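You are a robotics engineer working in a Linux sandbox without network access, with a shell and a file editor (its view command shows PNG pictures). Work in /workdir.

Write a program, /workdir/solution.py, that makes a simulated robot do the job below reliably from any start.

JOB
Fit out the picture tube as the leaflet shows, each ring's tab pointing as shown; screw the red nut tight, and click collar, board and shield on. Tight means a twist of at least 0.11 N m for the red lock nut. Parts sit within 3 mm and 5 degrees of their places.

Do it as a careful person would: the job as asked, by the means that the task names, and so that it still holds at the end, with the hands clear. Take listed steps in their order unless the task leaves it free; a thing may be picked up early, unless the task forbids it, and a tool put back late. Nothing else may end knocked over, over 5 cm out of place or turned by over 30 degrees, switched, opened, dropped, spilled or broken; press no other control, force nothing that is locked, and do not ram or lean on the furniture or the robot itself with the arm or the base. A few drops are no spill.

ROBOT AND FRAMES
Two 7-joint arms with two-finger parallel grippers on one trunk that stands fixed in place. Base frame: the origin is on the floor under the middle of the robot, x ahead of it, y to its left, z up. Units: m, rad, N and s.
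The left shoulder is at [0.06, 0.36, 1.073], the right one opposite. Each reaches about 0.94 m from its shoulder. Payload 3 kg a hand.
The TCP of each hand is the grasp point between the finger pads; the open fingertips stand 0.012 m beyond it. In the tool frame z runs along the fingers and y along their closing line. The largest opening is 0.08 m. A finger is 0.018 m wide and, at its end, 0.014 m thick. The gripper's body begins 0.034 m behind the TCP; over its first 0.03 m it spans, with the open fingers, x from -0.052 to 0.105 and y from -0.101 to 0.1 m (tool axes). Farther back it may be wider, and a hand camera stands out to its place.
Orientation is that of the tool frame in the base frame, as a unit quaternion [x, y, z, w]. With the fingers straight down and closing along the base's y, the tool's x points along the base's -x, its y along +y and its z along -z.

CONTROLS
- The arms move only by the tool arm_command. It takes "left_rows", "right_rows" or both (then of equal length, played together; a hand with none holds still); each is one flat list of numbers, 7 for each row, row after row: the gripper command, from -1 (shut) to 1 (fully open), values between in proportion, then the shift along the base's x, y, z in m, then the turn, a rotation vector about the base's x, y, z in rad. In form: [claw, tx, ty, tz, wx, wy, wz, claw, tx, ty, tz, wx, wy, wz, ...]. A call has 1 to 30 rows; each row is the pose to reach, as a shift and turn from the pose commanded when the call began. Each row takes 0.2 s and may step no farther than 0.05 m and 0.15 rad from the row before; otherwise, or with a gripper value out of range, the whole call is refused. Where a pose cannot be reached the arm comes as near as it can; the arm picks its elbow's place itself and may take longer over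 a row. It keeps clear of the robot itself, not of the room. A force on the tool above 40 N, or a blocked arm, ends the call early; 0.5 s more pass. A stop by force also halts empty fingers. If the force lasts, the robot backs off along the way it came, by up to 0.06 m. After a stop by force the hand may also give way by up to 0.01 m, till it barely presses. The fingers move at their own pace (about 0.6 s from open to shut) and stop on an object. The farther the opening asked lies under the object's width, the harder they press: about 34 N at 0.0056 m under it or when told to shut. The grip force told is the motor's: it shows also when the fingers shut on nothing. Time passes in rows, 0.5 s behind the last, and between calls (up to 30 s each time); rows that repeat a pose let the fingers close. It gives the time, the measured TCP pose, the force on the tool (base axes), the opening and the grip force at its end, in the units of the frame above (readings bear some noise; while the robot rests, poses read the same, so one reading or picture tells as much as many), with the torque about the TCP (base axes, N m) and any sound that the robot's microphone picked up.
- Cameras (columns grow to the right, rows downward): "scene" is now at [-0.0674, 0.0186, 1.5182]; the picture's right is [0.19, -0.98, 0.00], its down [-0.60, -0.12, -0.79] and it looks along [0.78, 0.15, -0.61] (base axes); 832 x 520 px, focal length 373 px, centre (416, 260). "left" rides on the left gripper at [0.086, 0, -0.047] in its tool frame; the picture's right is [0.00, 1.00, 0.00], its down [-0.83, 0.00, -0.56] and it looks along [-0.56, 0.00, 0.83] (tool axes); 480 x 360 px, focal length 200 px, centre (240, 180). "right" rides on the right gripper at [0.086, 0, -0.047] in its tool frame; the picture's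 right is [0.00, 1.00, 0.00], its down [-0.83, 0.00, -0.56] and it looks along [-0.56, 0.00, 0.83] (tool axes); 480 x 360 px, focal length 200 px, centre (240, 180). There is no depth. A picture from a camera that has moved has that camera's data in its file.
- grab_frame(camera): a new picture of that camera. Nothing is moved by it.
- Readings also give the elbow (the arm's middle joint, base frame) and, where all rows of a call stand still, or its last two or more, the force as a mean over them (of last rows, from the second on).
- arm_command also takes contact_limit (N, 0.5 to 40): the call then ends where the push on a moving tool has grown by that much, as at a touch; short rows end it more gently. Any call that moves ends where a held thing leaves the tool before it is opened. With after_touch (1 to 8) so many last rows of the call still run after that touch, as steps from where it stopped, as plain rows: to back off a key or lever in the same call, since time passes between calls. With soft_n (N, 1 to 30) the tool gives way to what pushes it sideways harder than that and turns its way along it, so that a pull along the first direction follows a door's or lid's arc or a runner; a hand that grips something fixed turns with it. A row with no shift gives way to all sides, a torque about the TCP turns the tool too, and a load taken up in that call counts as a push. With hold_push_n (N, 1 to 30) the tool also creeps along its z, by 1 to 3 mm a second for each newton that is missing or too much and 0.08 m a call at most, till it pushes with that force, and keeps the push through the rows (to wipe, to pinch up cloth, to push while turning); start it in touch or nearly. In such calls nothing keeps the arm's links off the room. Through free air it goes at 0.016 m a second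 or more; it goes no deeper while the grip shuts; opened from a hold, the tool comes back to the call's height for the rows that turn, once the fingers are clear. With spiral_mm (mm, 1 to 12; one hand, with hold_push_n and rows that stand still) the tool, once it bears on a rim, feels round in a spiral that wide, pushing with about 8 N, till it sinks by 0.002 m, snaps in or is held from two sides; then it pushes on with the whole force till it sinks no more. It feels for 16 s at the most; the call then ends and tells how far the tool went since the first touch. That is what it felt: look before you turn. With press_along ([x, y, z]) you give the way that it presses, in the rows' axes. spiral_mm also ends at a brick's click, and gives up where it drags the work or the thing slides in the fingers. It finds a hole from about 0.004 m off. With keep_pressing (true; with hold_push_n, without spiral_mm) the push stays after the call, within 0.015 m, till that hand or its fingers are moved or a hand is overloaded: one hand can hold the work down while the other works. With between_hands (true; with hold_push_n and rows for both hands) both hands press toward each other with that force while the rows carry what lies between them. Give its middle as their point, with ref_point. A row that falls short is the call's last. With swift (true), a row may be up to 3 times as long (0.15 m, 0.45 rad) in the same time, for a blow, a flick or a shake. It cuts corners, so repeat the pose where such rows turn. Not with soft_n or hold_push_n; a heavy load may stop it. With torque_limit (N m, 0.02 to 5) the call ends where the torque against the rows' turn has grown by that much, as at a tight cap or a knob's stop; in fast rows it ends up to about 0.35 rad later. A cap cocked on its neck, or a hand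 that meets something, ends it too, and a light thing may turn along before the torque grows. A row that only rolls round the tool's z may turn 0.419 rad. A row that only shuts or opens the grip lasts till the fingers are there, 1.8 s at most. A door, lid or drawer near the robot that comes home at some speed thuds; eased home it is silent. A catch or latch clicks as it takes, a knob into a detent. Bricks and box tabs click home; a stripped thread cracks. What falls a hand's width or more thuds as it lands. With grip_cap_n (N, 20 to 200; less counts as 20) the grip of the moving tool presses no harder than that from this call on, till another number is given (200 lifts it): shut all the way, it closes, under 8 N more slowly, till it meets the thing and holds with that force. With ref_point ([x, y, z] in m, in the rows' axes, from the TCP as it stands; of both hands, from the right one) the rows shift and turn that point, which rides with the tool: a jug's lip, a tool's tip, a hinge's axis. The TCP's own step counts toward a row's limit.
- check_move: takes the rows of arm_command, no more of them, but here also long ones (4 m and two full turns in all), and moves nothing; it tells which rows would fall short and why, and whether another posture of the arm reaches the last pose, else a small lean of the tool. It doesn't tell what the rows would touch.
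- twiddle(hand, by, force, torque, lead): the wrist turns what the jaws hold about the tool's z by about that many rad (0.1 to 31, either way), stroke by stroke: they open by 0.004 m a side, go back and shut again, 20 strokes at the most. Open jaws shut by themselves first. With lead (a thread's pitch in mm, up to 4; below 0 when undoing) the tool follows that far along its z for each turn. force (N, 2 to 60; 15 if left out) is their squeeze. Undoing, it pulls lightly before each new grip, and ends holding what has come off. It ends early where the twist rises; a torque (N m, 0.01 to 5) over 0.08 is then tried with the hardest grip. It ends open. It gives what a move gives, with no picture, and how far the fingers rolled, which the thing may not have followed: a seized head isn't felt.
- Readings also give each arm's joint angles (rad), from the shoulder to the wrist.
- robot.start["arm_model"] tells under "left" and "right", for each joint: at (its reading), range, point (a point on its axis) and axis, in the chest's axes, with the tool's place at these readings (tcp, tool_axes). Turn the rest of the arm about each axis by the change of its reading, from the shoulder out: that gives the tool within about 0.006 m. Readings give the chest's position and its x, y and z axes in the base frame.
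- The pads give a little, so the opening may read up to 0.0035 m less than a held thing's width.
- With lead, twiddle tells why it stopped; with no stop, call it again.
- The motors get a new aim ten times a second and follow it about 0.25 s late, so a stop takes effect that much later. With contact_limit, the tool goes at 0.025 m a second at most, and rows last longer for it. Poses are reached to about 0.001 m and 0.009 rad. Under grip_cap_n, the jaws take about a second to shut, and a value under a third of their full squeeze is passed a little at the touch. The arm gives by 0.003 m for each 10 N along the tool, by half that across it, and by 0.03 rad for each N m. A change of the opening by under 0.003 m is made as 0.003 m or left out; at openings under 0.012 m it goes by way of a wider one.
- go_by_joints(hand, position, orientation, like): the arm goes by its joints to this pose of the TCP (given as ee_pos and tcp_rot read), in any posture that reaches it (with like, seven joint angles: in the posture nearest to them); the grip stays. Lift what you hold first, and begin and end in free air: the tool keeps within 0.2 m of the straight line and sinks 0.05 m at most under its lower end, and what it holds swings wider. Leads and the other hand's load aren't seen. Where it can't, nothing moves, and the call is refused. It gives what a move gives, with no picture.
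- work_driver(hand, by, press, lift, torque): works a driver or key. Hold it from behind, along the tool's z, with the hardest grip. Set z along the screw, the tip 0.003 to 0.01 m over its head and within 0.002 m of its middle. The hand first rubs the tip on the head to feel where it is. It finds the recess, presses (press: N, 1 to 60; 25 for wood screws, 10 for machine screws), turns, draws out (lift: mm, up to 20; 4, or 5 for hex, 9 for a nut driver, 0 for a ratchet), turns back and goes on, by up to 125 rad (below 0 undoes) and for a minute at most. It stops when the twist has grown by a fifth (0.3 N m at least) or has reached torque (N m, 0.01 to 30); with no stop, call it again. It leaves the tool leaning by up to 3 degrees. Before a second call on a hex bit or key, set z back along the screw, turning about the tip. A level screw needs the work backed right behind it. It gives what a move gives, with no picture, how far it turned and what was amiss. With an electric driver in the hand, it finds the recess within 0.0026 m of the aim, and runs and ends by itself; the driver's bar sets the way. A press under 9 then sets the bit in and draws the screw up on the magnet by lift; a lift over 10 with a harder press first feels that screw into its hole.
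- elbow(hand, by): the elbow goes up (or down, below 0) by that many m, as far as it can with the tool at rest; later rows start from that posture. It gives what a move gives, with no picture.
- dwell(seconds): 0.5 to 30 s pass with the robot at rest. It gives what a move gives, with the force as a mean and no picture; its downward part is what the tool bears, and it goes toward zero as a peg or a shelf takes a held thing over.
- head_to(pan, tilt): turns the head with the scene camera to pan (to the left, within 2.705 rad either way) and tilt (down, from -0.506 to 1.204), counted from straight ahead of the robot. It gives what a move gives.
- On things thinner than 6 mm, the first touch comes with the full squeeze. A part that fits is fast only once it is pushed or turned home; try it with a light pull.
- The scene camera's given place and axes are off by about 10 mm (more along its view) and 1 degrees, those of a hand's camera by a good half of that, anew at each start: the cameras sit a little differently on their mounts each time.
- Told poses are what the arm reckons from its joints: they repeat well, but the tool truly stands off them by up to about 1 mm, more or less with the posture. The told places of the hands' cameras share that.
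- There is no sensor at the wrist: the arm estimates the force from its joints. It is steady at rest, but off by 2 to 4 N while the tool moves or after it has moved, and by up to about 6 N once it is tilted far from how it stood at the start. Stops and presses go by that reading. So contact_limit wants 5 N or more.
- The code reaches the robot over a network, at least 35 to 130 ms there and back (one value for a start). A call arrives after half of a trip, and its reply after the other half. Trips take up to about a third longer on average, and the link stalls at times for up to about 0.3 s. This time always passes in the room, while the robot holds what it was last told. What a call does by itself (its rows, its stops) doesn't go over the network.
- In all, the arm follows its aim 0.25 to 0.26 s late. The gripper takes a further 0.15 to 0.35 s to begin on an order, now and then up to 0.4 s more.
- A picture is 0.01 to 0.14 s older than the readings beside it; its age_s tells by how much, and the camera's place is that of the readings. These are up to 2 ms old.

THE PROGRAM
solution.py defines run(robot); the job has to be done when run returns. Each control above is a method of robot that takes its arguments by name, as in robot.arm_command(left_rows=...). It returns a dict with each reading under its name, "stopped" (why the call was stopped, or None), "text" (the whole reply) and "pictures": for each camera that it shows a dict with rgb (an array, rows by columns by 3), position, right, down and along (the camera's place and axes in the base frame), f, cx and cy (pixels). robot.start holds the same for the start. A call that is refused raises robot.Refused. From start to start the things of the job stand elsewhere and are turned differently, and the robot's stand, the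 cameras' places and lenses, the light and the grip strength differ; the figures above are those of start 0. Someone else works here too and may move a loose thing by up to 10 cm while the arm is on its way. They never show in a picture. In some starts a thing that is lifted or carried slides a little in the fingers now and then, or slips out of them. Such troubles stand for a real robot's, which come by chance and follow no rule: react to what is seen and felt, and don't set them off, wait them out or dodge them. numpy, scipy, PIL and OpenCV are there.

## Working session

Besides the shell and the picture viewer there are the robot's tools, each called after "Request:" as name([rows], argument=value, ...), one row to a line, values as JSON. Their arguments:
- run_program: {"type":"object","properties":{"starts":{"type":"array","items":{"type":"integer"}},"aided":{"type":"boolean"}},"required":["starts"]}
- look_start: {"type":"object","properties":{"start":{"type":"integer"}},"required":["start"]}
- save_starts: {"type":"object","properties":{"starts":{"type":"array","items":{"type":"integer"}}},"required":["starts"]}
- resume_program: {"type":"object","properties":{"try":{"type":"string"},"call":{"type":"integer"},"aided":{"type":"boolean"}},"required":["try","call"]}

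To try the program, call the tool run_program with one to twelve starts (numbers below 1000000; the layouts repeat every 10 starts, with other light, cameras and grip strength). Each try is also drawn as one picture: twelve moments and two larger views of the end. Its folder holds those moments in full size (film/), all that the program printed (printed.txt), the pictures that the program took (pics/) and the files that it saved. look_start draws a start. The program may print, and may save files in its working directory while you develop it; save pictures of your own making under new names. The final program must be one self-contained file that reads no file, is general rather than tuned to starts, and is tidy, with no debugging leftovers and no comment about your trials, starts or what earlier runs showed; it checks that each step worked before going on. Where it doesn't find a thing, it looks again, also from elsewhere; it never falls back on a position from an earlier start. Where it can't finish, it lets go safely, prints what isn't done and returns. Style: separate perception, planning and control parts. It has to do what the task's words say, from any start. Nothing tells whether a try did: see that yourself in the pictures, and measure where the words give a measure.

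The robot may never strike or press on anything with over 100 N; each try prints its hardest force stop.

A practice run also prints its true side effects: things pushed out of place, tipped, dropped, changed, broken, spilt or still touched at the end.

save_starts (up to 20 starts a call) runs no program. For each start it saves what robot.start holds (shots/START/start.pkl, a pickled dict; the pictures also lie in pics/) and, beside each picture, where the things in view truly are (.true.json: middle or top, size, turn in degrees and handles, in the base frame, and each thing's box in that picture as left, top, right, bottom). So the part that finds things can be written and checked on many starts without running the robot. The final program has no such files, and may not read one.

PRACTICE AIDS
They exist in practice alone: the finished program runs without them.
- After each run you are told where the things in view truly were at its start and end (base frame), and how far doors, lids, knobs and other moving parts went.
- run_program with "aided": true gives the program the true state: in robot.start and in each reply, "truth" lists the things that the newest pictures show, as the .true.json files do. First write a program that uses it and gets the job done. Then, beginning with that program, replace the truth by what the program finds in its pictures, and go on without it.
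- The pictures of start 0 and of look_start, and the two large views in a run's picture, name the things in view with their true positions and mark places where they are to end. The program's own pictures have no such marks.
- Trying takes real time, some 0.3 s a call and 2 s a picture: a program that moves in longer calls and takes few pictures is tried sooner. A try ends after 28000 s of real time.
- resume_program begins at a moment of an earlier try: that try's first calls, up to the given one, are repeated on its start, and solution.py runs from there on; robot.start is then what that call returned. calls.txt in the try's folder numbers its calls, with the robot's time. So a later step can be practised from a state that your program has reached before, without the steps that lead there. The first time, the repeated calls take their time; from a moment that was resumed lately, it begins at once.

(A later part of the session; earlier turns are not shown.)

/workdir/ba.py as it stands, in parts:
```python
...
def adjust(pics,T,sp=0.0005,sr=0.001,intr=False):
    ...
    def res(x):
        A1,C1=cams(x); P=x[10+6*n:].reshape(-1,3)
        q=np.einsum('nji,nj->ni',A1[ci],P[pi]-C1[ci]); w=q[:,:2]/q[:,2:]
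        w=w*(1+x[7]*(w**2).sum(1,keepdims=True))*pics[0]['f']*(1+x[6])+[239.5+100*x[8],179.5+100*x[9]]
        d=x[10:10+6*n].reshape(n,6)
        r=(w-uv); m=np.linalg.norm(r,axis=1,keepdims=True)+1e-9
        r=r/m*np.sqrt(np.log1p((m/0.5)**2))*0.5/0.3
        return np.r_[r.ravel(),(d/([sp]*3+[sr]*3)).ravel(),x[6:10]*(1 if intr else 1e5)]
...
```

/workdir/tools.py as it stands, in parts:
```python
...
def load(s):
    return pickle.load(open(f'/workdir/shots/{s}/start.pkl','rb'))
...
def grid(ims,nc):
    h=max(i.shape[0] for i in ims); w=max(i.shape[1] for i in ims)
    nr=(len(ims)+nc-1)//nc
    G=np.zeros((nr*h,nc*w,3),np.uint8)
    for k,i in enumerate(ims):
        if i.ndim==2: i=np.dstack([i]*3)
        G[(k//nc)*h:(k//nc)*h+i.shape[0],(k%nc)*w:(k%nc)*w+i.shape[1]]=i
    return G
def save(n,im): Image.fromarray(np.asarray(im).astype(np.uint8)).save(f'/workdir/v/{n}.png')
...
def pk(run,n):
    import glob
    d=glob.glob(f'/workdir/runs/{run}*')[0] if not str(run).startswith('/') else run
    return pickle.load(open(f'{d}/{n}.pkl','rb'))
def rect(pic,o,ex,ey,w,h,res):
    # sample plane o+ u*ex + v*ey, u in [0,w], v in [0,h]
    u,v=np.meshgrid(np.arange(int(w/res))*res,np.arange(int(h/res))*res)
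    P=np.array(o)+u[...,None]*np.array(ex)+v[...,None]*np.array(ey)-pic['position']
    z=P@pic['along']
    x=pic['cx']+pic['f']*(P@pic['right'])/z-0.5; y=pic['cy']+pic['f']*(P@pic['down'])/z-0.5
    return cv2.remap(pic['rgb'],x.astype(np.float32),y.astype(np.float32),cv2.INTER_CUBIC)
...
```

Request:
run_program(starts=[10,11,12,13,14,15,16,19], aided=true)

```text
start 10: the program ran to its end; ended at 14 s after 18 calls; force stops 0; side effects: none; picture: runs/014_start10/film.png
truly, at the start (base frame, m): picture tube middle [0.695, 0.164, 0.968], turned -76.0 degrees; blue degaussing coil middle [0.703, 0.435, 0.865], turned 9.0 degrees; deflection yoke middle [0.669, 0.47, 0.903], turned -132.0 degrees; purple magnet ring middle [0.685, -0.018, 0.878], turned -90.0 degrees; white spacer middle [0.76, -0.018, 0.878], turned -90.0 degrees; green magnet ring middle [0.684, -0.085, 0.878], turned -90.0 degrees; white spacer middle [0.76, -0.085, 0.878], turned -90.0 degrees; yellow magnet ring middle [0.684, -0.151, 0.878], turned -90.0 degrees; white spacer middle [0.759, -0.152, 0.878], turned -90.0 degrees; red lock nut middle [0.759, -0.219, 0.88], turned 0.0 degrees; steel neck collar middle [0.691, -0.218, 0.88], turned 0.0 degrees; brown neck board middle [0.962, 0.206, 0.871], turned 37.0 degrees; tin shield middle [0.72, -0.285, 0.867], turned 156.0 degrees; small spray bottle trigger middle [0.72, 0.619, 1.04], turned to -0.0 degrees (shut 0.0, open 20.0); ring board middle [0.705, -0.118, 0.869], turned -90.0 degrees; yoke rest middle [0.91, 0.335, 0.87], turned -90.0 degrees
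truly, at the end (base frame, m): picture tube middle [0.695, 0.164, 0.968], turned -76.0 degrees; blue degaussing coil middle [0.703, 0.435, 0.865], turned 9.0 degrees; deflection yoke middle [0.669, 0.47, 0.903], turned -132.0 degrees; purple magnet ring middle [0.685, -0.018, 0.878], turned -90.0 degrees; white spacer middle [0.76, -0.018, 0.878], turned -90.0 degrees; green magnet ring middle [0.684, -0.085, 0.878], turned -90.0 degrees; white spacer middle [0.76, -0.085, 0.878], turned -90.0 degrees; yellow magnet ring middle [0.684, -0.151, 0.878], turned -90.0 degrees; white spacer middle [0.759, -0.152, 0.878], turned -90.0 degrees; red lock nut middle [0.759, -0.219, 0.88], turned 0.0 degrees; steel neck collar middle [0.691, -0.218, 0.88], turned 0.0 degrees; brown neck board middle [0.962, 0.206, 0.871], turned 37.0 degrees; tin shield middle [0.72, -0.285, 0.867], turned 156.0 degrees; ring board middle [0.705, -0.118, 0.869], turned -90.0 degrees; yoke rest middle [0.91, 0.335, 0.87], turned -90.0 degrees; leaflet middle [0.936, -0.075, 0.993], turned -90.0 degrees
truly, parts that move: small spray bottle trigger turns from 0 (shut) to 20 (open) degrees: -0 at the start, -0 to -0 on the way, -0 at the end
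14.0

start 11: the program ran to its end; ended at 15 s after 18 calls; force stops 0; side effects: none; picture: runs/014_start11/film.png
truly, at the start (base frame, m): picture tube middle [0.728, 0.195, 0.968], turned -94.0 degrees; blue degaussing coil middle [0.674, 0.44, 0.865], turned 84.0 degrees; deflection yoke middle [0.704, 0.483, 0.898], turned -58.0 degrees; purple magnet ring middle [0.672, 0.016, 0.878], turned -86.0 degrees; white spacer middle [0.747, 0.021, 0.878], turned -86.0 degrees; green magnet ring middle [0.677, -0.051, 0.878], turned -86.0 degrees; white spacer middle [0.752, -0.045, 0.878], turned -86.0 degrees; yellow magnet ring middle [0.681, -0.117, 0.878], turned -86.0 degrees; white spacer middle [0.756, -0.112, 0.878], turned -86.0 degrees; red lock nut middle [0.761, -0.179, 0.88], turned 4.0 degrees; steel neck collar middle [0.693, -0.183, 0.88], turned 4.0 degrees; brown neck board middle [0.827, 0.472, 0.871], turned 143.0 degrees; tin shield middle [0.588, -0.262, 0.867], turned -68.0 degrees; ring board middle [0.699, -0.082, 0.869], turned -86.0 degrees; small spray bottle trigger middle [0.72, 0.619, 1.04], turned to -0.0 degrees (shut 0.0, open 20.0)
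truly, at the end (base frame, m): picture tube middle [0.728, 0.195, 0.968], turned -94.0 degrees; blue degaussing coil middle [0.674, 0.44, 0.865], turned 84.0 degrees; deflection yoke middle [0.704, 0.483, 0.898], turned -58.0 degrees; purple magnet ring middle [0.672, 0.016, 0.878], turned -86.0 degrees; white spacer middle [0.747, 0.021, 0.878], turned -86.0 degrees; green magnet ring middle [0.677, -0.051, 0.878], turned -86.0 degrees; white spacer middle [0.752, -0.045, 0.878], turned -86.0 degrees; yellow magnet ring middle [0.681, -0.117, 0.878], turned -86.0 degrees; white spacer middle [0.756, -0.112, 0.878], turned -86.0 degrees; red lock nut middle [0.761, -0.179, 0.88], turned 4.0 degrees; steel neck collar middle [0.693, -0.183, 0.88], turned 4.0 degrees; brown neck board middle [0.827, 0.472, 0.871], turned 143.0 degrees; tin shield middle [0.588, -0.262, 0.867], turned -68.0 degrees; ring board middle [0.699, -0.082, 0.869], turned -86.0 degrees; yoke rest middle [0.91, 0.335, 0.87], turned -90.0 degrees; leaflet middle [0.936, -0.075, 0.993], turned -90.0 degrees
truly, parts that move: small spray bottle trigger turns from 0 (shut) to 20 (open) degrees: -0 at the start, -0 to -0 on the way, -0 at the end
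14.8

start 12: the program ran to its end; ended at 15 s after 18 calls; force stops 0; side effects: none; picture: runs/014_start12/film.png
truly, at the start (base frame, m): picture tube middle [0.729, 0.155, 0.968], turned -86.0 degrees; blue degaussing coil middle [0.71, 0.397, 0.865], turned -22.0 degrees; deflection yoke middle [0.636, 0.464, 0.905], turned -71.0 degrees; purple magnet ring middle [0.707, -0.04, 0.878], turned -100.0 degrees; white spacer middle [0.782, -0.052, 0.878], turned -100.0 degrees; green magnet ring middle [0.696, -0.105, 0.878], turned -100.0 degrees; white spacer middle [0.77, -0.118, 0.878], turned -100.0 degrees; yellow magnet ring middle [0.685, -0.171, 0.878], turned -100.0 degrees; white spacer middle [0.759, -0.184, 0.878], turned -100.0 degrees; red lock nut middle [0.748, -0.25, 0.88], turned -10.0 degrees; steel neck collar middle [0.681, -0.238, 0.88], turned -10.0 degrees; brown neck board middle [0.893, 0.208, 0.871], turned -165.0 degrees; tin shield middle [0.595, 0.114, 0.867], turned 161.0 degrees; ring board middle [0.711, -0.142, 0.869], turned -100.0 degrees
truly, at the end (base frame, m): picture tube middle [0.729, 0.155, 0.968], turned -86.0 degrees; blue degaussing coil middle [0.71, 0.397, 0.865], turned -22.0 degrees; deflection yoke middle [0.636, 0.464, 0.905], turned -71.0 degrees; purple magnet ring middle [0.707, -0.04, 0.878], turned -100.0 degrees; white spacer middle [0.782, -0.052, 0.878], turned -100.0 degrees; green magnet ring middle [0.696, -0.105, 0.878], turned -100.0 degrees; white spacer middle [0.77, -0.118, 0.878], turned -100.0 degrees; yellow magnet ring middle [0.685, -0.171, 0.878], turned -100.0 degrees; white spacer middle [0.759, -0.184, 0.878], turned -100.0 degrees; red lock nut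 middle [0.748, -0.25, 0.88], turned -10.0 degrees; steel neck collar middle [0.681, -0.238, 0.88], turned -10.0 degrees; brown neck board middle [0.893, 0.208, 0.871], turned -165.0 degrees; tin shield middle [0.595, 0.114, 0.867], turned 161.0 degrees; ring board middle [0.711, -0.142, 0.869], turned -100.0 degrees; yoke rest middle [0.91, 0.335, 0.87], turned -90.0 degrees; leaflet middle [0.936, -0.075, 0.993], turned -90.0 degrees
truly, parts that move: small spray bottle trigger turns from 0 (shut) to 20 (open) degrees: -0 at the start, -0 to -0 on the way, -0 at the end
15.2

start 13: the program ran to its end; ended at 17 s after 18 calls; force stops 0; side effects: none; picture: runs/014_start13/film.png
truly, at the start (base frame, m): picture tube middle [0.705, 0.044, 0.968], turned -85.0 degrees; blue degaussing coil middle [0.786, 0.298, 0.865], turned 91.0 degrees; deflection yoke middle [0.94, 0.112, 0.902], turned 136.0 degrees; purple magnet ring middle [0.725, -0.12, 0.878], turned -90.0 degrees; white spacer middle [0.8, -0.12, 0.878], turned -90.0 degrees; green magnet ring middle [0.725, -0.187, 0.878], turned -90.0 degrees; white spacer middle [0.8, -0.187, 0.878], turned -90.0 degrees; yellow magnet ring middle [0.725, -0.253, 0.878], turned -90.0 degrees; white spacer middle [0.8, -0.253, 0.878], turned -90.0 degrees; red lock nut middle [0.8, -0.32, 0.88], turned 0.0 degrees; steel neck collar middle [0.732, -0.32, 0.88], turned 0.0 degrees; brown neck board middle [0.946, 0.4, 0.875], turned 87.0 degrees; tin shield middle [0.739, -0.389, 0.867], turned 86.0 degrees; small spray bottle trigger middle [0.77, 0.519, 1.04], turned to -0.0 degrees (shut 0.0, open 20.0)
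truly, at the end (base frame, m): picture tube middle [0.705, 0.044, 0.968], turned -85.0 degrees; blue degaussing coil middle [0.786, 0.298, 0.865], turned 91.0 degrees; deflection yoke middle [0.94, 0.112, 0.902], turned 136.0 degrees; purple magnet ring middle [0.725, -0.12, 0.878], turned -90.0 degrees; white spacer middle [0.8, -0.12, 0.878], turned -90.0 degrees; green magnet ring middle [0.725, -0.187, 0.878], turned -90.0 degrees; white spacer middle [0.8, -0.187, 0.878], turned -90.0 degrees; yellow magnet ring middle [0.725, -0.253, 0.878], turned -90.0 degrees; white spacer middle [0.8, -0.253, 0.878], turned -90.0 degrees; red lock nut middle [0.8, -0.32, 0.88], turned 0.0 degrees; steel neck collar middle [0.732, -0.32, 0.88], turned 0.0 degrees; brown neck board middle [0.946, 0.4, 0.875], turned 87.0 degrees; tin shield middle [0.739, -0.389, 0.867], turned 86.0 degrees; ring board middle [0.745, -0.22, 0.869], turned -90.0 degrees; leaflet middle [0.973, -0.169, 0.993], turned -91.0 degrees; yoke rest middle [0.992, 0.191, 0.87], turned -76.0 degrees
truly, parts that move: small spray bottle trigger turns from 0 (shut) to 20 (open) degrees: -0 at the start, -0 to -0 on the way, -0 at the end
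16.3

start 14: the program ran to its end; ended at 14 s after 18 calls; force stops 0; side effects: none; picture: runs/014_start14/film.png
truly, at the start (base frame, m): picture tube middle [0.671, 0.167, 0.968], turned 105.0 degrees; blue degaussing coil middle [0.698, 0.436, 0.865], turned 12.0 degrees; deflection yoke middle [0.634, 0.42, 0.903], turned 89.0 degrees; purple magnet ring middle [0.685, -0.033, 0.878], turned -85.0 degrees; white spacer middle [0.76, -0.026, 0.878], turned -85.0 degrees; green magnet ring middle [0.691, -0.099, 0.878], turned -85.0 degrees; white spacer middle [0.766, -0.092, 0.878], turned -85.0 degrees; yellow magnet ring middle [0.697, -0.165, 0.878], turned -85.0 degrees; white spacer middle [0.772, -0.158, 0.878], turned -85.0 degrees; red lock nut middle [0.778, -0.225, 0.88], turned 5.0 degrees; steel neck collar middle [0.711, -0.231, 0.88], turned 5.0 degrees; brown neck board middle [0.931, 0.191, 0.871], turned 169.0 degrees; tin shield middle [0.621, -0.053, 0.875], turned 171.0 degrees; ring board middle [0.714, -0.13, 0.869], turned -85.0 degrees; small spray bottle trigger middle [0.72, 0.619, 1.04], turned to -0.0 degrees (shut 0.0, open 20.0)
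truly, at the end (base frame, m): picture tube middle [0.671, 0.167, 0.968], turned 105.0 degrees; blue degaussing coil middle [0.698, 0.436, 0.865], turned 12.0 degrees; deflection yoke middle [0.634, 0.42, 0.903], turned 89.0 degrees; purple magnet ring middle [0.685, -0.033, 0.878], turned -85.0 degrees; white spacer middle [0.76, -0.026, 0.878], turned -85.0 degrees; green magnet ring middle [0.691, -0.099, 0.878], turned -85.0 degrees; white spacer middle [0.766, -0.092, 0.878], turned -85.0 degrees; yellow magnet ring middle [0.697, -0.165, 0.878], turned -85.0 degrees; white spacer middle [0.772, -0.158, 0.878], turned -85.0 degrees; red lock nut middle [0.778, -0.225, 0.88], turned 5.0 degrees; steel neck collar middle [0.711, -0.231, 0.88], turned 5.0 degrees; brown neck board middle [0.931, 0.191, 0.871], turned 169.0 degrees; tin shield middle [0.621, -0.053, 0.875], turned 171.0 degrees; ring board middle [0.714, -0.13, 0.869], turned -85.0 degrees; yoke rest middle [0.91, 0.335, 0.87], turned -90.0 degrees; leaflet middle [0.936, -0.075, 0.993], turned -90.0 degrees
truly, parts that move: small spray bottle trigger turns from 0 (shut) to 20 (open) degrees: -0 at the start, -0 to -0 on the way, -0 at the end
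14.1

start 15: the program ran to its end; ended at 15 s after 18 calls; force stops 0; side effects: none; picture: runs/014_start15/film.png
truly, at the start (base frame, m): picture tube middle [0.694, 0.132, 0.968], turned -6.0 degrees; blue degaussing coil middle [0.688, 0.391, 0.865], turned 174.0 degrees; deflection yoke middle [0.67, 0.398, 0.898], turned -23.0 degrees; purple magnet ring middle [0.692, -0.038, 0.878], turned -88.0 degrees; white spacer middle [0.767, -0.036, 0.878], turned -88.0 degrees; green magnet ring middle [0.694, -0.105, 0.878], turned -88.0 degrees; white spacer middle [0.769, -0.103, 0.878], turned -88.0 degrees; yellow magnet ring middle [0.696, -0.172, 0.878], turned -88.0 degrees; white spacer middle [0.771, -0.169, 0.878], turned -88.0 degrees; red lock nut middle [0.774, -0.236, 0.88], turned 2.0 degrees; steel neck collar middle [0.706, -0.238, 0.88], turned 2.0 degrees; brown neck board middle [0.853, 0.464, 0.871], turned 1.0 degrees; tin shield middle [0.621, -0.217, 0.874], turned 171.0 degrees; ring board middle [0.715, -0.138, 0.869], turned -88.0 degrees
truly, at the end (base frame, m): picture tube middle [0.694, 0.132, 0.968], turned -6.0 degrees; blue degaussing coil middle [0.688, 0.391, 0.865], turned 174.0 degrees; deflection yoke middle [0.67, 0.398, 0.898], turned -23.0 degrees; purple magnet ring middle [0.692, -0.038, 0.878], turned -88.0 degrees; white spacer middle [0.767, -0.036, 0.878], turned -88.0 degrees; green magnet ring middle [0.694, -0.105, 0.878], turned -88.0 degrees; white spacer middle [0.769, -0.103, 0.878], turned -88.0 degrees; yellow magnet ring middle [0.696, -0.172, 0.878], turned -88.0 degrees; white spacer middle [0.771, -0.169, 0.878], turned -88.0 degrees; red lock nut middle [0.774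, -0.236, 0.88], turned 2.0 degrees; steel neck collar middle [0.706, -0.238, 0.88], turned 2.0 degrees; brown neck board middle [0.853, 0.464, 0.871], turned 1.0 degrees; tin shield middle [0.621, -0.217, 0.874], turned 171.0 degrees; ring board middle [0.715, -0.138, 0.869], turned -88.0 degrees; yoke rest middle [0.91, 0.335, 0.87], turned -90.0 degrees; leaflet middle [0.939, -0.063, 0.993], turned -91.0 degrees
truly, parts that move: small spray bottle trigger turns from 0 (shut) to 20 (open) degrees: -0 at the start, -0 to -0 on the way, -0 at the end
14.5

start 16: the program ran to its end; ended at 17 s after 18 calls; force stops 0; side effects: none; picture: runs/014_start16/film.png
truly, at the start (base frame, m): picture tube middle [0.652, 0.15, 0.968], turned -85.0 degrees; blue degaussing coil middle [0.667, 0.397, 0.865], turned -177.0 degrees; deflection yoke middle [0.65, 0.467, 0.905], turned -4.0 degrees; purple magnet ring middle [0.648, -0.038, 0.878], turned -88.0 degrees; white spacer middle [0.723, -0.035, 0.878], turned -88.0 degrees; green magnet ring middle [0.65, -0.104, 0.878], turned -88.0 degrees; white spacer middle [0.725, -0.102, 0.878], turned -88.0 degrees; yellow magnet ring middle [0.652, -0.171, 0.878], turned -88.0 degrees; white spacer middle [0.728, -0.168, 0.878], turned -88.0 degrees; red lock nut middle [0.73, -0.235, 0.88], turned 2.0 degrees; steel neck collar middle [0.662, -0.237, 0.88], turned 2.0 degrees; brown neck board middle [0.856, 0.479, 0.879], turned -51.0 degrees; tin shield middle [0.568, -0.141, 0.872], turned 14.0 degrees; ring board middle [0.671, -0.137, 0.869], turned -88.0 degrees; yoke rest middle [0.86, 0.335, 0.87], turned -90.0 degrees
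truly, at the end (base frame, m): picture tube middle [0.652, 0.15, 0.968], turned -85.0 degrees; blue degaussing coil middle [0.667, 0.397, 0.865], turned -177.0 degrees; deflection yoke middle [0.65, 0.467, 0.905], turned -4.0 degrees; purple magnet ring middle [0.648, -0.038, 0.878], turned -88.0 degrees; white spacer middle [0.723, -0.035, 0.878], turned -88.0 degrees; green magnet ring middle [0.65, -0.104, 0.878], turned -88.0 degrees; white spacer middle [0.725, -0.102, 0.878], turned -88.0 degrees; yellow magnet ring middle [0.652, -0.171, 0.878], turned -88.0 degrees; white spacer middle [0.728, -0.168, 0.878], turned -88.0 degrees; red lock nut middle [0.73, -0.235, 0.88], turned 2.0 degrees; steel neck collar middle [0.662, -0.237, 0.88], turned 2.0 degrees; brown neck board middle [0.856, 0.479, 0.879], turned -51.0 degrees; tin shield middle [0.568, -0.141, 0.872], turned 14.0 degrees; ring board middle [0.671, -0.137, 0.869], turned -88.0 degrees; leaflet middle [0.89, -0.053, 0.993], turned -89.0 degrees; yoke rest middle [0.86, 0.335, 0.87], turned -90.0 degrees
truly, parts that move: small spray bottle trigger turns from 0 (shut) to 20 (open) degrees: -0 at the start, -0 to -0 on the way, -0 at the end
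16.8

start 19: the program ran to its end; ended at 15 s after 18 calls; force stops 0; side effects: none; picture: runs/014_start19/film.png
truly, at the start (base frame, m): picture tube middle [0.723, 0.166, 0.968], turned -92.0 degrees; blue degaussing coil middle [0.669, 0.41, 0.865], turned -88.0 degrees; deflection yoke middle [0.933, 0.203, 0.898], turned 167.0 degrees; purple magnet ring middle [0.667, -0.026, 0.878], turned -90.0 degrees; white spacer middle [0.743, -0.026, 0.878], turned -90.0 degrees; green magnet ring middle [0.667, -0.093, 0.878], turned -90.0 degrees; white spacer middle [0.743, -0.093, 0.878], turned -90.0 degrees; yellow magnet ring middle [0.667, -0.16, 0.878], turned -90.0 degrees; white spacer middle [0.743, -0.16, 0.878], turned -90.0 degrees; red lock nut middle [0.743, -0.226, 0.88], turned 0.0 degrees; steel neck collar middle [0.675, -0.226, 0.88], turned 0.0 degrees; brown neck board middle [0.805, 0.503, 0.871], turned 93.0 degrees; tin shield middle [0.579, 0.053, 0.867], turned -27.0 degrees; ring board middle [0.688, -0.126, 0.869], turned -90.0 degrees
truly, at the end (base frame, m): picture tube middle [0.723, 0.166, 0.968], turned -92.0 degrees; blue degaussing coil middle [0.669, 0.41, 0.865], turned -88.0 degrees; deflection yoke middle [0.933, 0.203, 0.898], turned 167.0 degrees; purple magnet ring middle [0.667, -0.026, 0.878], turned -90.0 degrees; white spacer middle [0.743, -0.026, 0.878], turned -90.0 degrees; green magnet ring middle [0.667, -0.093, 0.878], turned -90.0 degrees; white spacer middle [0.743, -0.093, 0.878], turned -90.0 degrees; yellow magnet ring middle [0.667, -0.16, 0.878], turned -90.0 degrees; white spacer middle [0.743, -0.16, 0.878], turned -90.0 degrees; red lock nut middle [0.743,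 -0.226, 0.88], turned 0.0 degrees; steel neck collar middle [0.675, -0.226, 0.88], turned 0.0 degrees; brown neck board middle [0.805, 0.503, 0.871], turned 93.0 degrees; tin shield middle [0.579, 0.053, 0.867], turned -27.0 degrees; ring board middle [0.688, -0.126, 0.869], turned -90.0 degrees; yoke rest middle [0.91, 0.335, 0.87], turned -90.0 degrees; leaflet middle [0.936, -0.075, 0.993], turned -90.0 degrees
truly, parts that move: small spray bottle trigger turns from 0 (shut) to 20 (open) degrees: -0 at the start, -0 to -0 on the way, -0 at the end
14.7
```

```bash
cd /workdir; for d in runs/014*; do echo $d $(stat -c %y $d/start.pkl | cut -c12-19) $(stat -c %y $d/b3r.pkl| cut -c12-19) $(stat -c %y $d/film.png| cut -c12-19); done
```

```text
runs/014_start10 22:30:39 22:31:02 00:00:00
runs/014_start11 22:30:35 22:30:59 00:00:00
runs/014_start12 22:30:34 22:30:59 00:00:00
runs/014_start13 22:29:52 22:30:26 00:00:00
runs/014_start14 22:29:54 22:30:27 00:00:00
runs/014_start15 22:29:53 22:30:24 00:00:00
runs/014_start16 22:29:52 22:30:27 00:00:00
runs/014_start19 22:30:35 22:31:00 00:00:00
```

```bash
cd /workdir
cat >> tools.py <<'EOF'
def survey(s):
    d='/workdir/runs/%s_start%d'%('013' if s in(17,18) else '014',s)
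    st=pickle.load(open(d+'/start.pkl','rb'))
    out=[dict(pic=st['pictures'][h],read=st,hand=h,name='s'+h[0]) for h in('left','right')]
    for n in 'a0 a1 b0 b1 b2 b3'.split():
        for h in('left','right'):
            out.append(dict(pk(d,n+h[0]),hand=h,name=n+h[0]))
    return st,out
EOF
python3 -c "
from tools import *
st,V=survey(13)
save('a',grid([cv2.resize(v['pic']['rgb'],None,fx=0.66,fy=0.66,interpolation=cv2.INTER_AREA) for v in V[0::2]+V[1::2]],5))
ims=[]
for s in range(10,20):
    st,V=survey(s); ims.append(V[11]['pic']['rgb'][30:260,60:420])
save('b',grid(ims,4))
"
```

```text
(no output)
```

View /workdir/v/a.png

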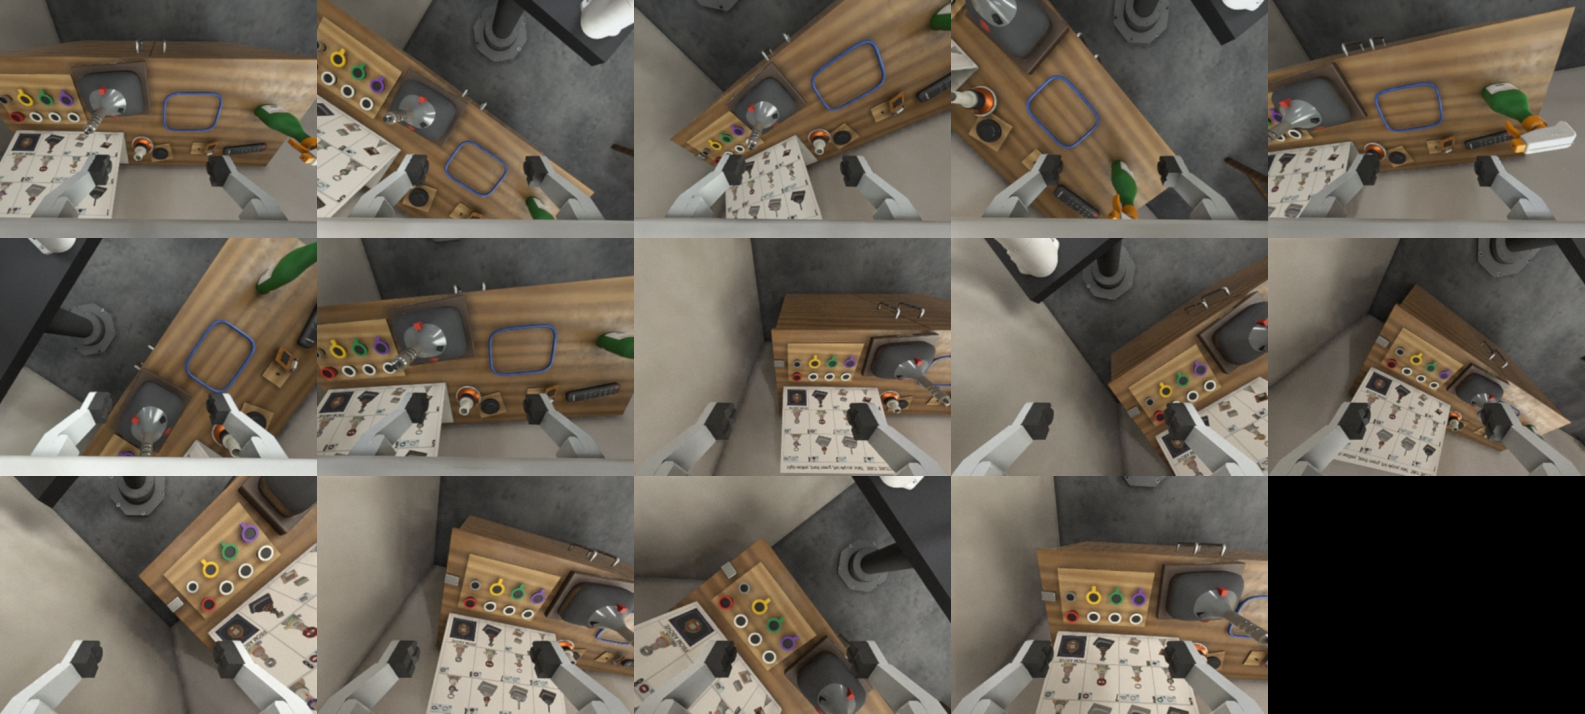

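View /workdir/v/b.png

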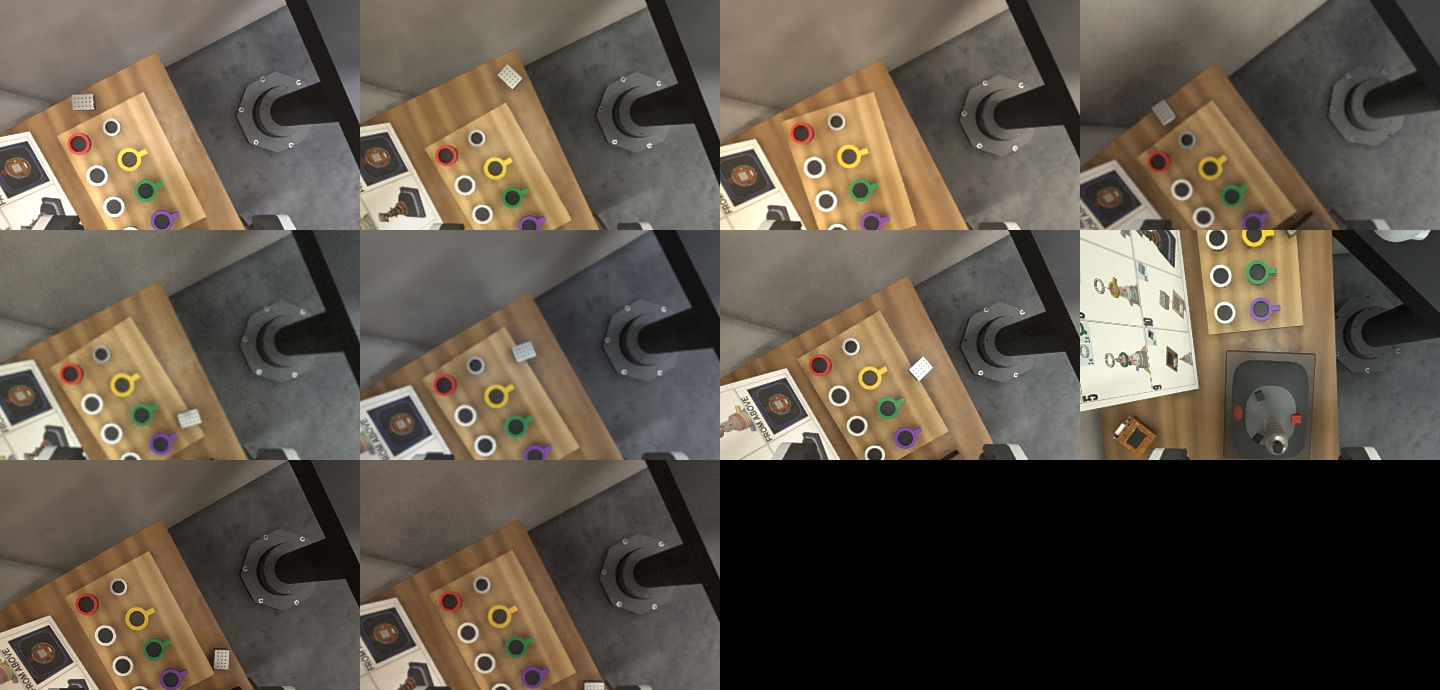

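```bash
mkdir -p /workdir/src && cd /workdir && cat > src/00_head.py <<'EOF'
"""Fit out the picture tube: coil, yoke, rings and spacers, nut, collar, board, shield.

The file has five parts: geometry (poses, solids, the parts' shapes), perception (what
the hand cameras show), planning (reach, clearance, grasps), control (arm commands)
and the job itself.  Lengths are in metres, angles in radians, poses are 4x4 matrices.
"""
import itertools

import cv2
import numpy as np
from scipy import ndimage, sparse
from scipy.spatial.transform import Rotation

MM = 0.001
DEG = np.pi / 180
UP = np.array([0.0, 0.0, 1.0])
HANDS = ("left", "right")


class Failed(Exception):
    """A step did not work; the message says why."""


EOF
cat > src/10_geometry.py <<'EOF'
# ======================================================================================
# Geometry
# ======================================================================================

def pose(position=(0, 0, 0), turn=(0, 0, 0)):
    """The pose at `position`, turned by the rotation vector `turn`."""
    result = np.eye(4)
    result[:3, :3] = Rotation.from_rotvec(turn).as_matrix()
    result[:3, 3] = position
    return result


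def upright(position, yaw=0.0):
    return pose(position, UP * yaw)


def shifted(frame, shift):
    result = frame.copy()
    result[:3, 3] += shift
    return result


def placed_at(frame, position):
    return shifted(frame, position - frame[:3, 3])


def nudged(frame, step):
    """`frame` shifted by step[:3] and turned about its origin by step[3:], in outer axes."""
    return placed_at(pose(turn=step[3:]) @ frame, frame[:3, 3] + step[:3])


def step_between(start, end):
    """The step for which nudged(start, step) is `end`."""
    turn = Rotation.from_matrix(end[:3, :3] @ start[:3, :3].T).as_rotvec()
    return np.r_[end[:3, 3] - start[:3, 3], turn]


def inverse(frame):
    return np.linalg.inv(frame)


def apply(frame, points):
    return points @ frame[:3, :3].T + frame[:3, 3]


def norm(vectors):
    return np.linalg.norm(vectors, axis=-1)


def unit(vectors):
    return vectors / np.maximum(norm(vectors), 1e-12)[..., None]


def wrap(angle, period=2 * np.pi):
    return (angle + period / 2) % period - period / 2


def yaw_of(frame):
    return np.arctan2(frame[1, 0] - frame[0, 1], frame[0, 0] + frame[1, 1])


def tilt_of(frame):
    return np.arccos(np.clip(frame[2, 2], -1, 1))


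def spread(low, high, spacing):
    """The middles of equal pieces, about `spacing` long, of the range from low to high."""
    count = max(1, int(round((high - low) / spacing)))
    return low + (np.arange(count) + 0.5) * (high - low) / count


EOF
cat > src/30_camera.py <<'EOF'
# ======================================================================================
# Perception
# ======================================================================================

def sample(image, pixels):
    """Bilinear samples of `image` at pixels[..., (column, row)]."""
    flat = pixels.reshape(-1, 2).astype(np.float32)
    padded = np.zeros((len(flat) // 1000 + 1, 1000, 2), np.float32)
    padded.reshape(-1, 2)[:len(flat)] = flat
    values = cv2.remap(image, padded, None, cv2.INTER_LINEAR, borderMode=cv2.BORDER_REPLICATE)
    values = values.reshape(-1, *image.shape[2:])[:len(flat)]
    return values.reshape(*pixels.shape[:-1], *image.shape[2:])


class View:
    """A picture of a hand camera with the place that it was taken from."""

    def __init__(self, picture, hand, tool, gap):
        self.hand, self.tool, self.gap = hand, tool, gap
        self.rgb = np.asarray(picture["rgb"], np.uint8)
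        self.focal = float(picture["f"])
        self.centre = np.array([picture["cx"], picture["cy"]], float) - 0.5
        axes = np.array([picture["right"], picture["down"], picture["along"]], float).T
        self.told = pose(picture["position"], Rotation.from_matrix(axes).as_rotvec())
        self.camera = self.told

    @property
    def eye(self):
        return self.camera[:3, 3]

    def project(self, points):
        """Pixels and depths of `points`."""
        local = (points - self.eye) @ self.camera[:3, :3]
        depth = np.maximum(local[..., 2], 1e-4)
        return self.centre + self.focal * local[..., :2] / depth[..., None], depth

    def rays(self, pixels):
        local = np.concatenate([(pixels - self.centre) / self.focal, np.ones_like(pixels[..., :1])], -1)
        return unit(local @ self.camera[:3, :3].T)

    def open_mask(self):
        """1 where the camera's own hand does not hide the room."""
        mask = np.ones(self.rgb.shape[:2], np.uint8)
        mask[338:] = 0
        for side in (-1, 1):
            corners = [(x, side * (self.gap / 2 + y), z) for x in (-0.014, 0.014)
                       for y, z in ((-0.004, 0.016), (0.018, 0.016), (-0.004, -0.04), (0.034, -0.04))]
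            pixels, _ = self.project(apply(self.tool, np.array(corners)))
            cv2.fillConvexPoly(mask, cv2.convexHull(np.int32(pixels.clip(-3000, 3000))), 0)
        return mask


class Calibration:
    """Finds how the hand cameras truly sit, from points that several views share."""

    MOUNT_SPREAD = np.array([8 * MM] * 3 + [0.8 * DEG] * 3)
    ARM_SPREAD = np.array([0.4 * MM] * 3 + [0.06 * DEG] * 3)

    def __init__(self):
        self.mount = {hand: np.zeros(6) for hand in HANDS}
        self.views, self.features, self.links = [], [], []
        self.points = np.zeros((0, 3))

    def correct(self, view):
        view.camera = view.told @ pose(self.mount[view.hand][:3], self.mount[view.hand][3:])

    def add(self, view):
        """Takes in a view and matches its features with those of the earlier ones."""
        self.correct(view)
        grey = cv2.cvtColor(view.rgb, cv2.COLOR_RGB2GRAY)
        sift = cv2.SIFT_create(900, contrastThreshold=0.015, enable_precise_upscale=True)
        keys, codes = sift.detectAndCompute(grey, view.open_mask())
        if len(keys) < 2:
            return
        pixels, codes = np.array([key.pt for key in keys]), unit(np.sqrt(codes))
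        for index, (other, (other_pixels, other_codes)) in enumerate(zip(self.views, self.features)):
            baseline = unit(other.eye - view.eye)
            mine, theirs = view.rays(pixels), other.rays(other_pixels)
            off_plane = np.abs(unit(np.cross(mine, baseline)) @ theirs.T)
            likeness = np.where(off_plane < 0.1, codes @ other_codes.T, 0)
            best = likeness.argmax(1)
            second, first = np.sqrt(np.abs(2 - 2 * np.partition(likeness, -2, axis=1)[:, -2:].T))
            good = (first < 0.72 * second) & (likeness.argmax(0)[best] == np.arange(len(best)))
            self.links += [((len(self.views), i), (index, best[i])) for i in np.flatnonzero(good)]
        self.views.append(view)
        self.features.append((pixels, codes))

    def _tracks(self):
        """View numbers, track numbers and pixels of the features seen three times or more."""
        first = np.cumsum([0] + [len(pixels) for pixels, _ in self.features])
        ends = np.array([[first[view] + i for view, i in link] for link in self.links]).reshape(-1, 2)
        graph = sparse.coo_matrix((np.ones(len(ends)), ends.T), (first[-1], first[-1]))
        track = sparse.csgraph.connected_components(graph, directed=False)[1]
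        view = np.repeat(np.arange(len(self.views)), np.diff(first))
        _, pair, repeats = np.unique(track * len(self.views) + view, return_inverse=True, return_counts=True)
        keep = repeats[pair] == 1
        keep &= np.bincount(track, keep)[track] >= 3
        pixels = np.concatenate([pixels for pixels, _ in self.features])
        return view[keep], np.unique(track[keep], return_inverse=True)[1], pixels[keep]

    def solve(self):
        """Bundle adjustment of the views' places, tied to the arms' readings by the mounts."""
        seen_in, track, pixels = self._tracks()
        if len(track) < 60:
            return False
        count, tracks = len(self.views), track.max() + 1
        focal = np.array([view.focal for view in self.views])[seen_in, None]
        slopes = (pixels - np.array([view.centre for view in self.views])[seen_in]) / focal
        state = np.array([self.mount[view.hand] for view in self.views] + [self.mount[h] for h in HANDS])
        ties = np.eye(count + 2)
        ties[np.arange(count), [count + HANDS.index(view.hand) for view in self.views]] = -1
        ties = np.kron(ties, np.eye(6)) / np.r_[np.tile(self.ARM_SPREAD, count), np.tile(self.MOUNT_SPREAD, 2)][:, None]
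        weight = np.ones(len(track))
        for scale in np.geomspace(6, 0.4, 14):
            cameras = np.array([view.told @ pose(s[:3], s[3:]) for view, s in zip(self.views, state)])
            axes, eyes = cameras[seen_in, :3, :3], cameras[seen_in, :3, 3]
            by_point = np.concatenate([np.tile(np.eye(2), (len(track), 1, 1)), -slopes[..., None]], 2)
            planes = by_point @ axes.transpose(0, 2, 1)
            for _ in range(2):
                normal = np.einsum("n,nki,nkj->nij", weight, planes, planes)
                total, moment = np.zeros((tracks, 3, 3)), np.zeros((tracks, 3))
                np.add.at(total, track, normal)
                np.add.at(moment, track, np.einsum("nij,nj->ni", normal, eyes))
                spreads = np.linalg.inv(total + 1e-9 * np.eye(3))
                points = np.einsum("nij,nj->ni", spreads, moment)
                local = np.einsum("nji,nj->ni", axes, points[track] - eyes)
                gain = focal[:, 0] / np.maximum(local[:, 2], 0.03)
                miss = np.einsum("nki,ni->nk", by_point, local) * gain[:, None]
                trust = (1 + (norm(miss) / scale) ** 2) ** -2 * (local[:, 2] > 0.05)
                used, weight = weight, (trust + 1e-9) * gain ** 2 / 0.3 ** 2
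            by_camera = np.concatenate([-by_point, np.cross(by_point, local[:, None])], 2)
            own, pull = np.zeros((count + 2, 6, 6)), np.zeros((count + 2, 6))
            np.add.at(own, seen_in, np.einsum("n,nki,nkj->nij", used, by_camera, by_camera))
            np.add.at(pull, seen_in, np.einsum("n,nki,nk->ni", used / gain, by_camera, miss))
            shared = np.zeros((tracks, count + 2, 6, 3))
            shared[track, seen_in] = np.einsum("n,nki,nkj->nij", used, by_camera, planes)
            shared = shared.reshape(tracks, -1, 3)
            system = sparse.block_diag(own).toarray() + ties.T @ ties
            system -= np.tensordot(shared @ spreads, shared, ([0, 2], [0, 2]))
            state = state - np.linalg.solve(system, pull.ravel() + ties.T @ ties @ state.ravel()).reshape(-1, 6)
        for view, camera in zip(self.views, cameras):
            view.camera = camera
        self.mount = dict(zip(HANDS, state[count:]))
        sound = np.bincount(track, norm(miss) < 0.8) >= 3
        self.points = points[sound & (np.trace(spreads, axis1=1, axis2=2) < (4 * MM) ** 2)]
        self.debug = (len(track), np.median(norm(miss)), np.sqrt(np.diag(np.linalg.inv(system)))[-12:], state)
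        return len(self.points) >= 20


EOF
cat > build.sh <<'EOF'
#!/bin/bash
cd /workdir && cat src/*.py > lib.py && python3 -c "import lib"
EOF
chmod +x build.sh && ./build.sh && cat >> tools.py <<'EOF'
def mkview(v,hand=None):
    import lib
    from scipy.spatial.transform import Rotation
    h=hand or v['hand']; r=v['read']
    return lib.View(v['pic'],h,lib.pose(r[h+'_ee_pos'],Rotation.from_quat(r[h+'_tcp_rot']).as_rotvec()),r[h+'_finger_gap'])
EOF
cat > t.py <<'EOF'
from tools import *
import lib,time
np.set_printoptions(precision=2,suppress=True,linewidth=200)
for s in range(10,20):
    st,V=survey(s); t=time.time()
    c=lib.Calibration()
    for k,v in enumerate(V):
        c.add(mkview(v))
        if k==5:
            ok=c.solve(); z=c.points[:,2]; print('  stage1',ok,len(z),c.mount['left'][:3]*1e3,c.mount['right'][:3]*1e3, np.histogram(z,np.arange(0.8,0.95,0.01))[0])
    ok=c.solve(); n,m,sd,state=c.debug
    k=np.r_[[1e3]*3,[180/np.pi]*3]
    z=c.points[:,2]
    print(s,ok,V[0]['pic']['f'],V[1]['pic']['f'],n,len(z),round(m,2),'L',c.mount['left']*k,'R',c.mount['right']*k,'sd',sd[:3]*1e3,'t %.1f'%(time.time()-t))
    print('     dev',(state[:-2]-[c.mount[v.hand] for v in c.views]).std(0)*k,np.histogram(z,np.arange(0.8,0.95,0.01))[0], np.median(z[abs(z-0.86)<0.005]))
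EOF
python3 t.py
```

```text
  stage1 True 20 [-0.33 -7.    9.31] [5.45 3.97 1.67] [0 0 0 0 0 0 2 3 0 2 1 0 2 2]
10 True 200.1 200.1 1991 190 0.28 L [-0.65 -8.14 10.27 -0.63 -0.39 -0.58] R [ 5.44  2.87  2.25 -0.21  0.63 -0.28] sd [0.38 0.48 0.76] t 1.3
     dev [0.12 0.12 0.11 0.02 0.01 0.02] [ 0  0  0  0  0 10 44 36 22  8 11  5  4  7] 0.8605988030223212
  stage1 True 36 [-7.82 10.75  7.71] [-1.08 -5.64 -7.89] [ 0  0  0  0  0  0  3 13  8  2  3  1  0  2]
11 True 200.1 200.1 2148 205 0.31 L [-5.37  9.16  8.05  0.49 -0.29 -0.26] R [-1.07 -5.43 -7.51 -0.24  0.38  0.06] sd [0.35 0.42 0.74] t 1.6
     dev [0.18 0.16 0.29 0.03 0.03 0.05] [ 0  0  0  0  2 18 47 43 12 14 10 10  5 12] 0.8599747745275708
  stage1 True 37 [-2.9  -1.66  0.26] [5.15 1.52 6.47] [0 0 0 0 0 0 5 8 5 0 3 4 0 2]
12 True 200.1 200.1 2151 196 0.24 L [-1.3  -1.62 -2.78  0.21  0.43 -0.25] R [ 3.75  2.    4.48  0.76  0.09 -0.56] sd [0.35 0.42 0.72] t 1.1
     dev [0.15 0.18 0.17 0.03 0.02 0.02] [ 0  0  0  0  0 15 42 37 29  8  8  4  6 10] 0.860296378381741
  stage1 True 55 [-1.42  2.95 -5.69] [2.07 0.45 8.42] [0 0 0 0 0 0 3 6 2 2 4 4 2 3]
13 True 200.1 200.1 2692 231 0.32 L [ -1.17   3.59 -10.85   0.31  -0.06  -0.7 ] R [ 0.92  1.86  3.83  0.23 -0.27 -0.12] sd [0.36 0.45 0.78] t 1.7
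     dev [0.14 0.13 0.14 0.02 0.02 0.02] [ 0  0  0  0  0  6 48 41 24  5  9  8  5 13] 0.8618035162930429
  stage1 True 69 [-1.13 -2.78 -0.33] [3.96 1.37 5.95] [ 0  0  0  0  0  0  6 12 10  6  4  4  1  5]
14 True 200.1 200.1 2732 295 0.28 L [ 1.   -2.6  -0.36 -0.48  0.23  0.14] R [ 3.38  1.78  3.39 -0.36  0.08 -0.52] sd [0.35 0.43 0.74] t 1.6
     dev [0.14 0.17 0.28 0.02 0.03 0.03] [ 0  0  0  0  1  6 71 61 39  8  9  8  6 14] 0.8620175621223769
  stage1 True 88 [-0.44  1.79  1.7 ] [-2.22  2.44 13.89] [ 0  0  0  0  0  0  9 13  9  5  4  1  6  7]
15 True 200.1 200.1 2630 279 0.27 L [ 0.2   2.98 -1.81  0.18 -0.57 -0.29] R [-3.82  3.11 10.23  0.49  0.06  0.45] sd [0.34 0.42 0.72] t 1.5
     dev [0.16 0.15 0.16 0.02 0.03 0.03] [ 0  0  0  0  0 18 47 49 30 11 10  8  7  8] 0.8603781395094219
  stage1 True 24 [ 0.21 -5.13  8.7 ] [-0.25  3.38  0.84] [0 0 0 0 0 1 5 6 4 1 0 0 1 0]
16 True 200.1 200.1 1834 164 0.3 L [ 1.92 -5.63  7.   -0.06 -0.12 -1.18] R [-0.31  2.91 -0.93  0.12  0.17 -0.51] sd [0.36 0.45 0.75] t 1.0
     dev [0.15 0.14 0.14 0.02 0.02 0.04] [ 0  0  0  0  0 11 42 28 19 10  8  5  2  7] 0.8604425102122856
  stage1 True 23 [-0.42  0.72 13.28] [-0.45 -1.97 -5.37] [0 0 0 0 0 1 4 7 1 1 2 1 0 2]
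17 True 200.1 200.1 2198 178 0.26 L [ 2.01  0.03  8.71 -0.49  0.22  0.21] R [-1.75 -1.09 -9.12  0.16 -0.06  0.45] sd [0.45 0.48 0.78] t 1.5
     dev [0.12 0.11 0.18 0.03 0.04 0.03] [ 0  0  0  0  0 13 34 20 22  9  7  8  5 11] 0.8611970363040182
  stage1 True 45 [-3.59 -0.19 11.18] [ 5.79 -3.4   4.64] [0 0 0 0 0 0 5 5 7 4 3 4 2 3]
18 True 200.1 200.1 2242 225 0.28 L [-2.76  0.12 10.64 -0.1  -0.24 -0.15] R [ 4.7  -3.04  3.37 -0.37 -0.18  0.46] sd [0.37 0.49 0.75] t 1.1
     dev [0.14 0.15 0.13 0.02 0.02 0.02] [ 0  0  1  0  0 12 45 43 16 10 14  7  3 14] 0.8613952696889431
  stage1 True 35 [-0.53 -4.06  2.89] [ 3.81 -2.28  0.12] [0 0 0 0 0 0 3 6 6 3 2 1 1 7]
19 True 200.1 200.1 2014 198 0.36 L [-0.78 -3.86  0.41 -0.08  0.44  0.31] R [ 3.58 -2.38 -2.84  0.45 -0.06  0.11] sd [0.39 0.5  0.79] t 1.5
     dev [0.11 0.16 0.2  0.03 0.03 0.03] [ 0  0  0  0  0 12 45 38 16  8  7  7  5  8] 0.8603971238172862
```

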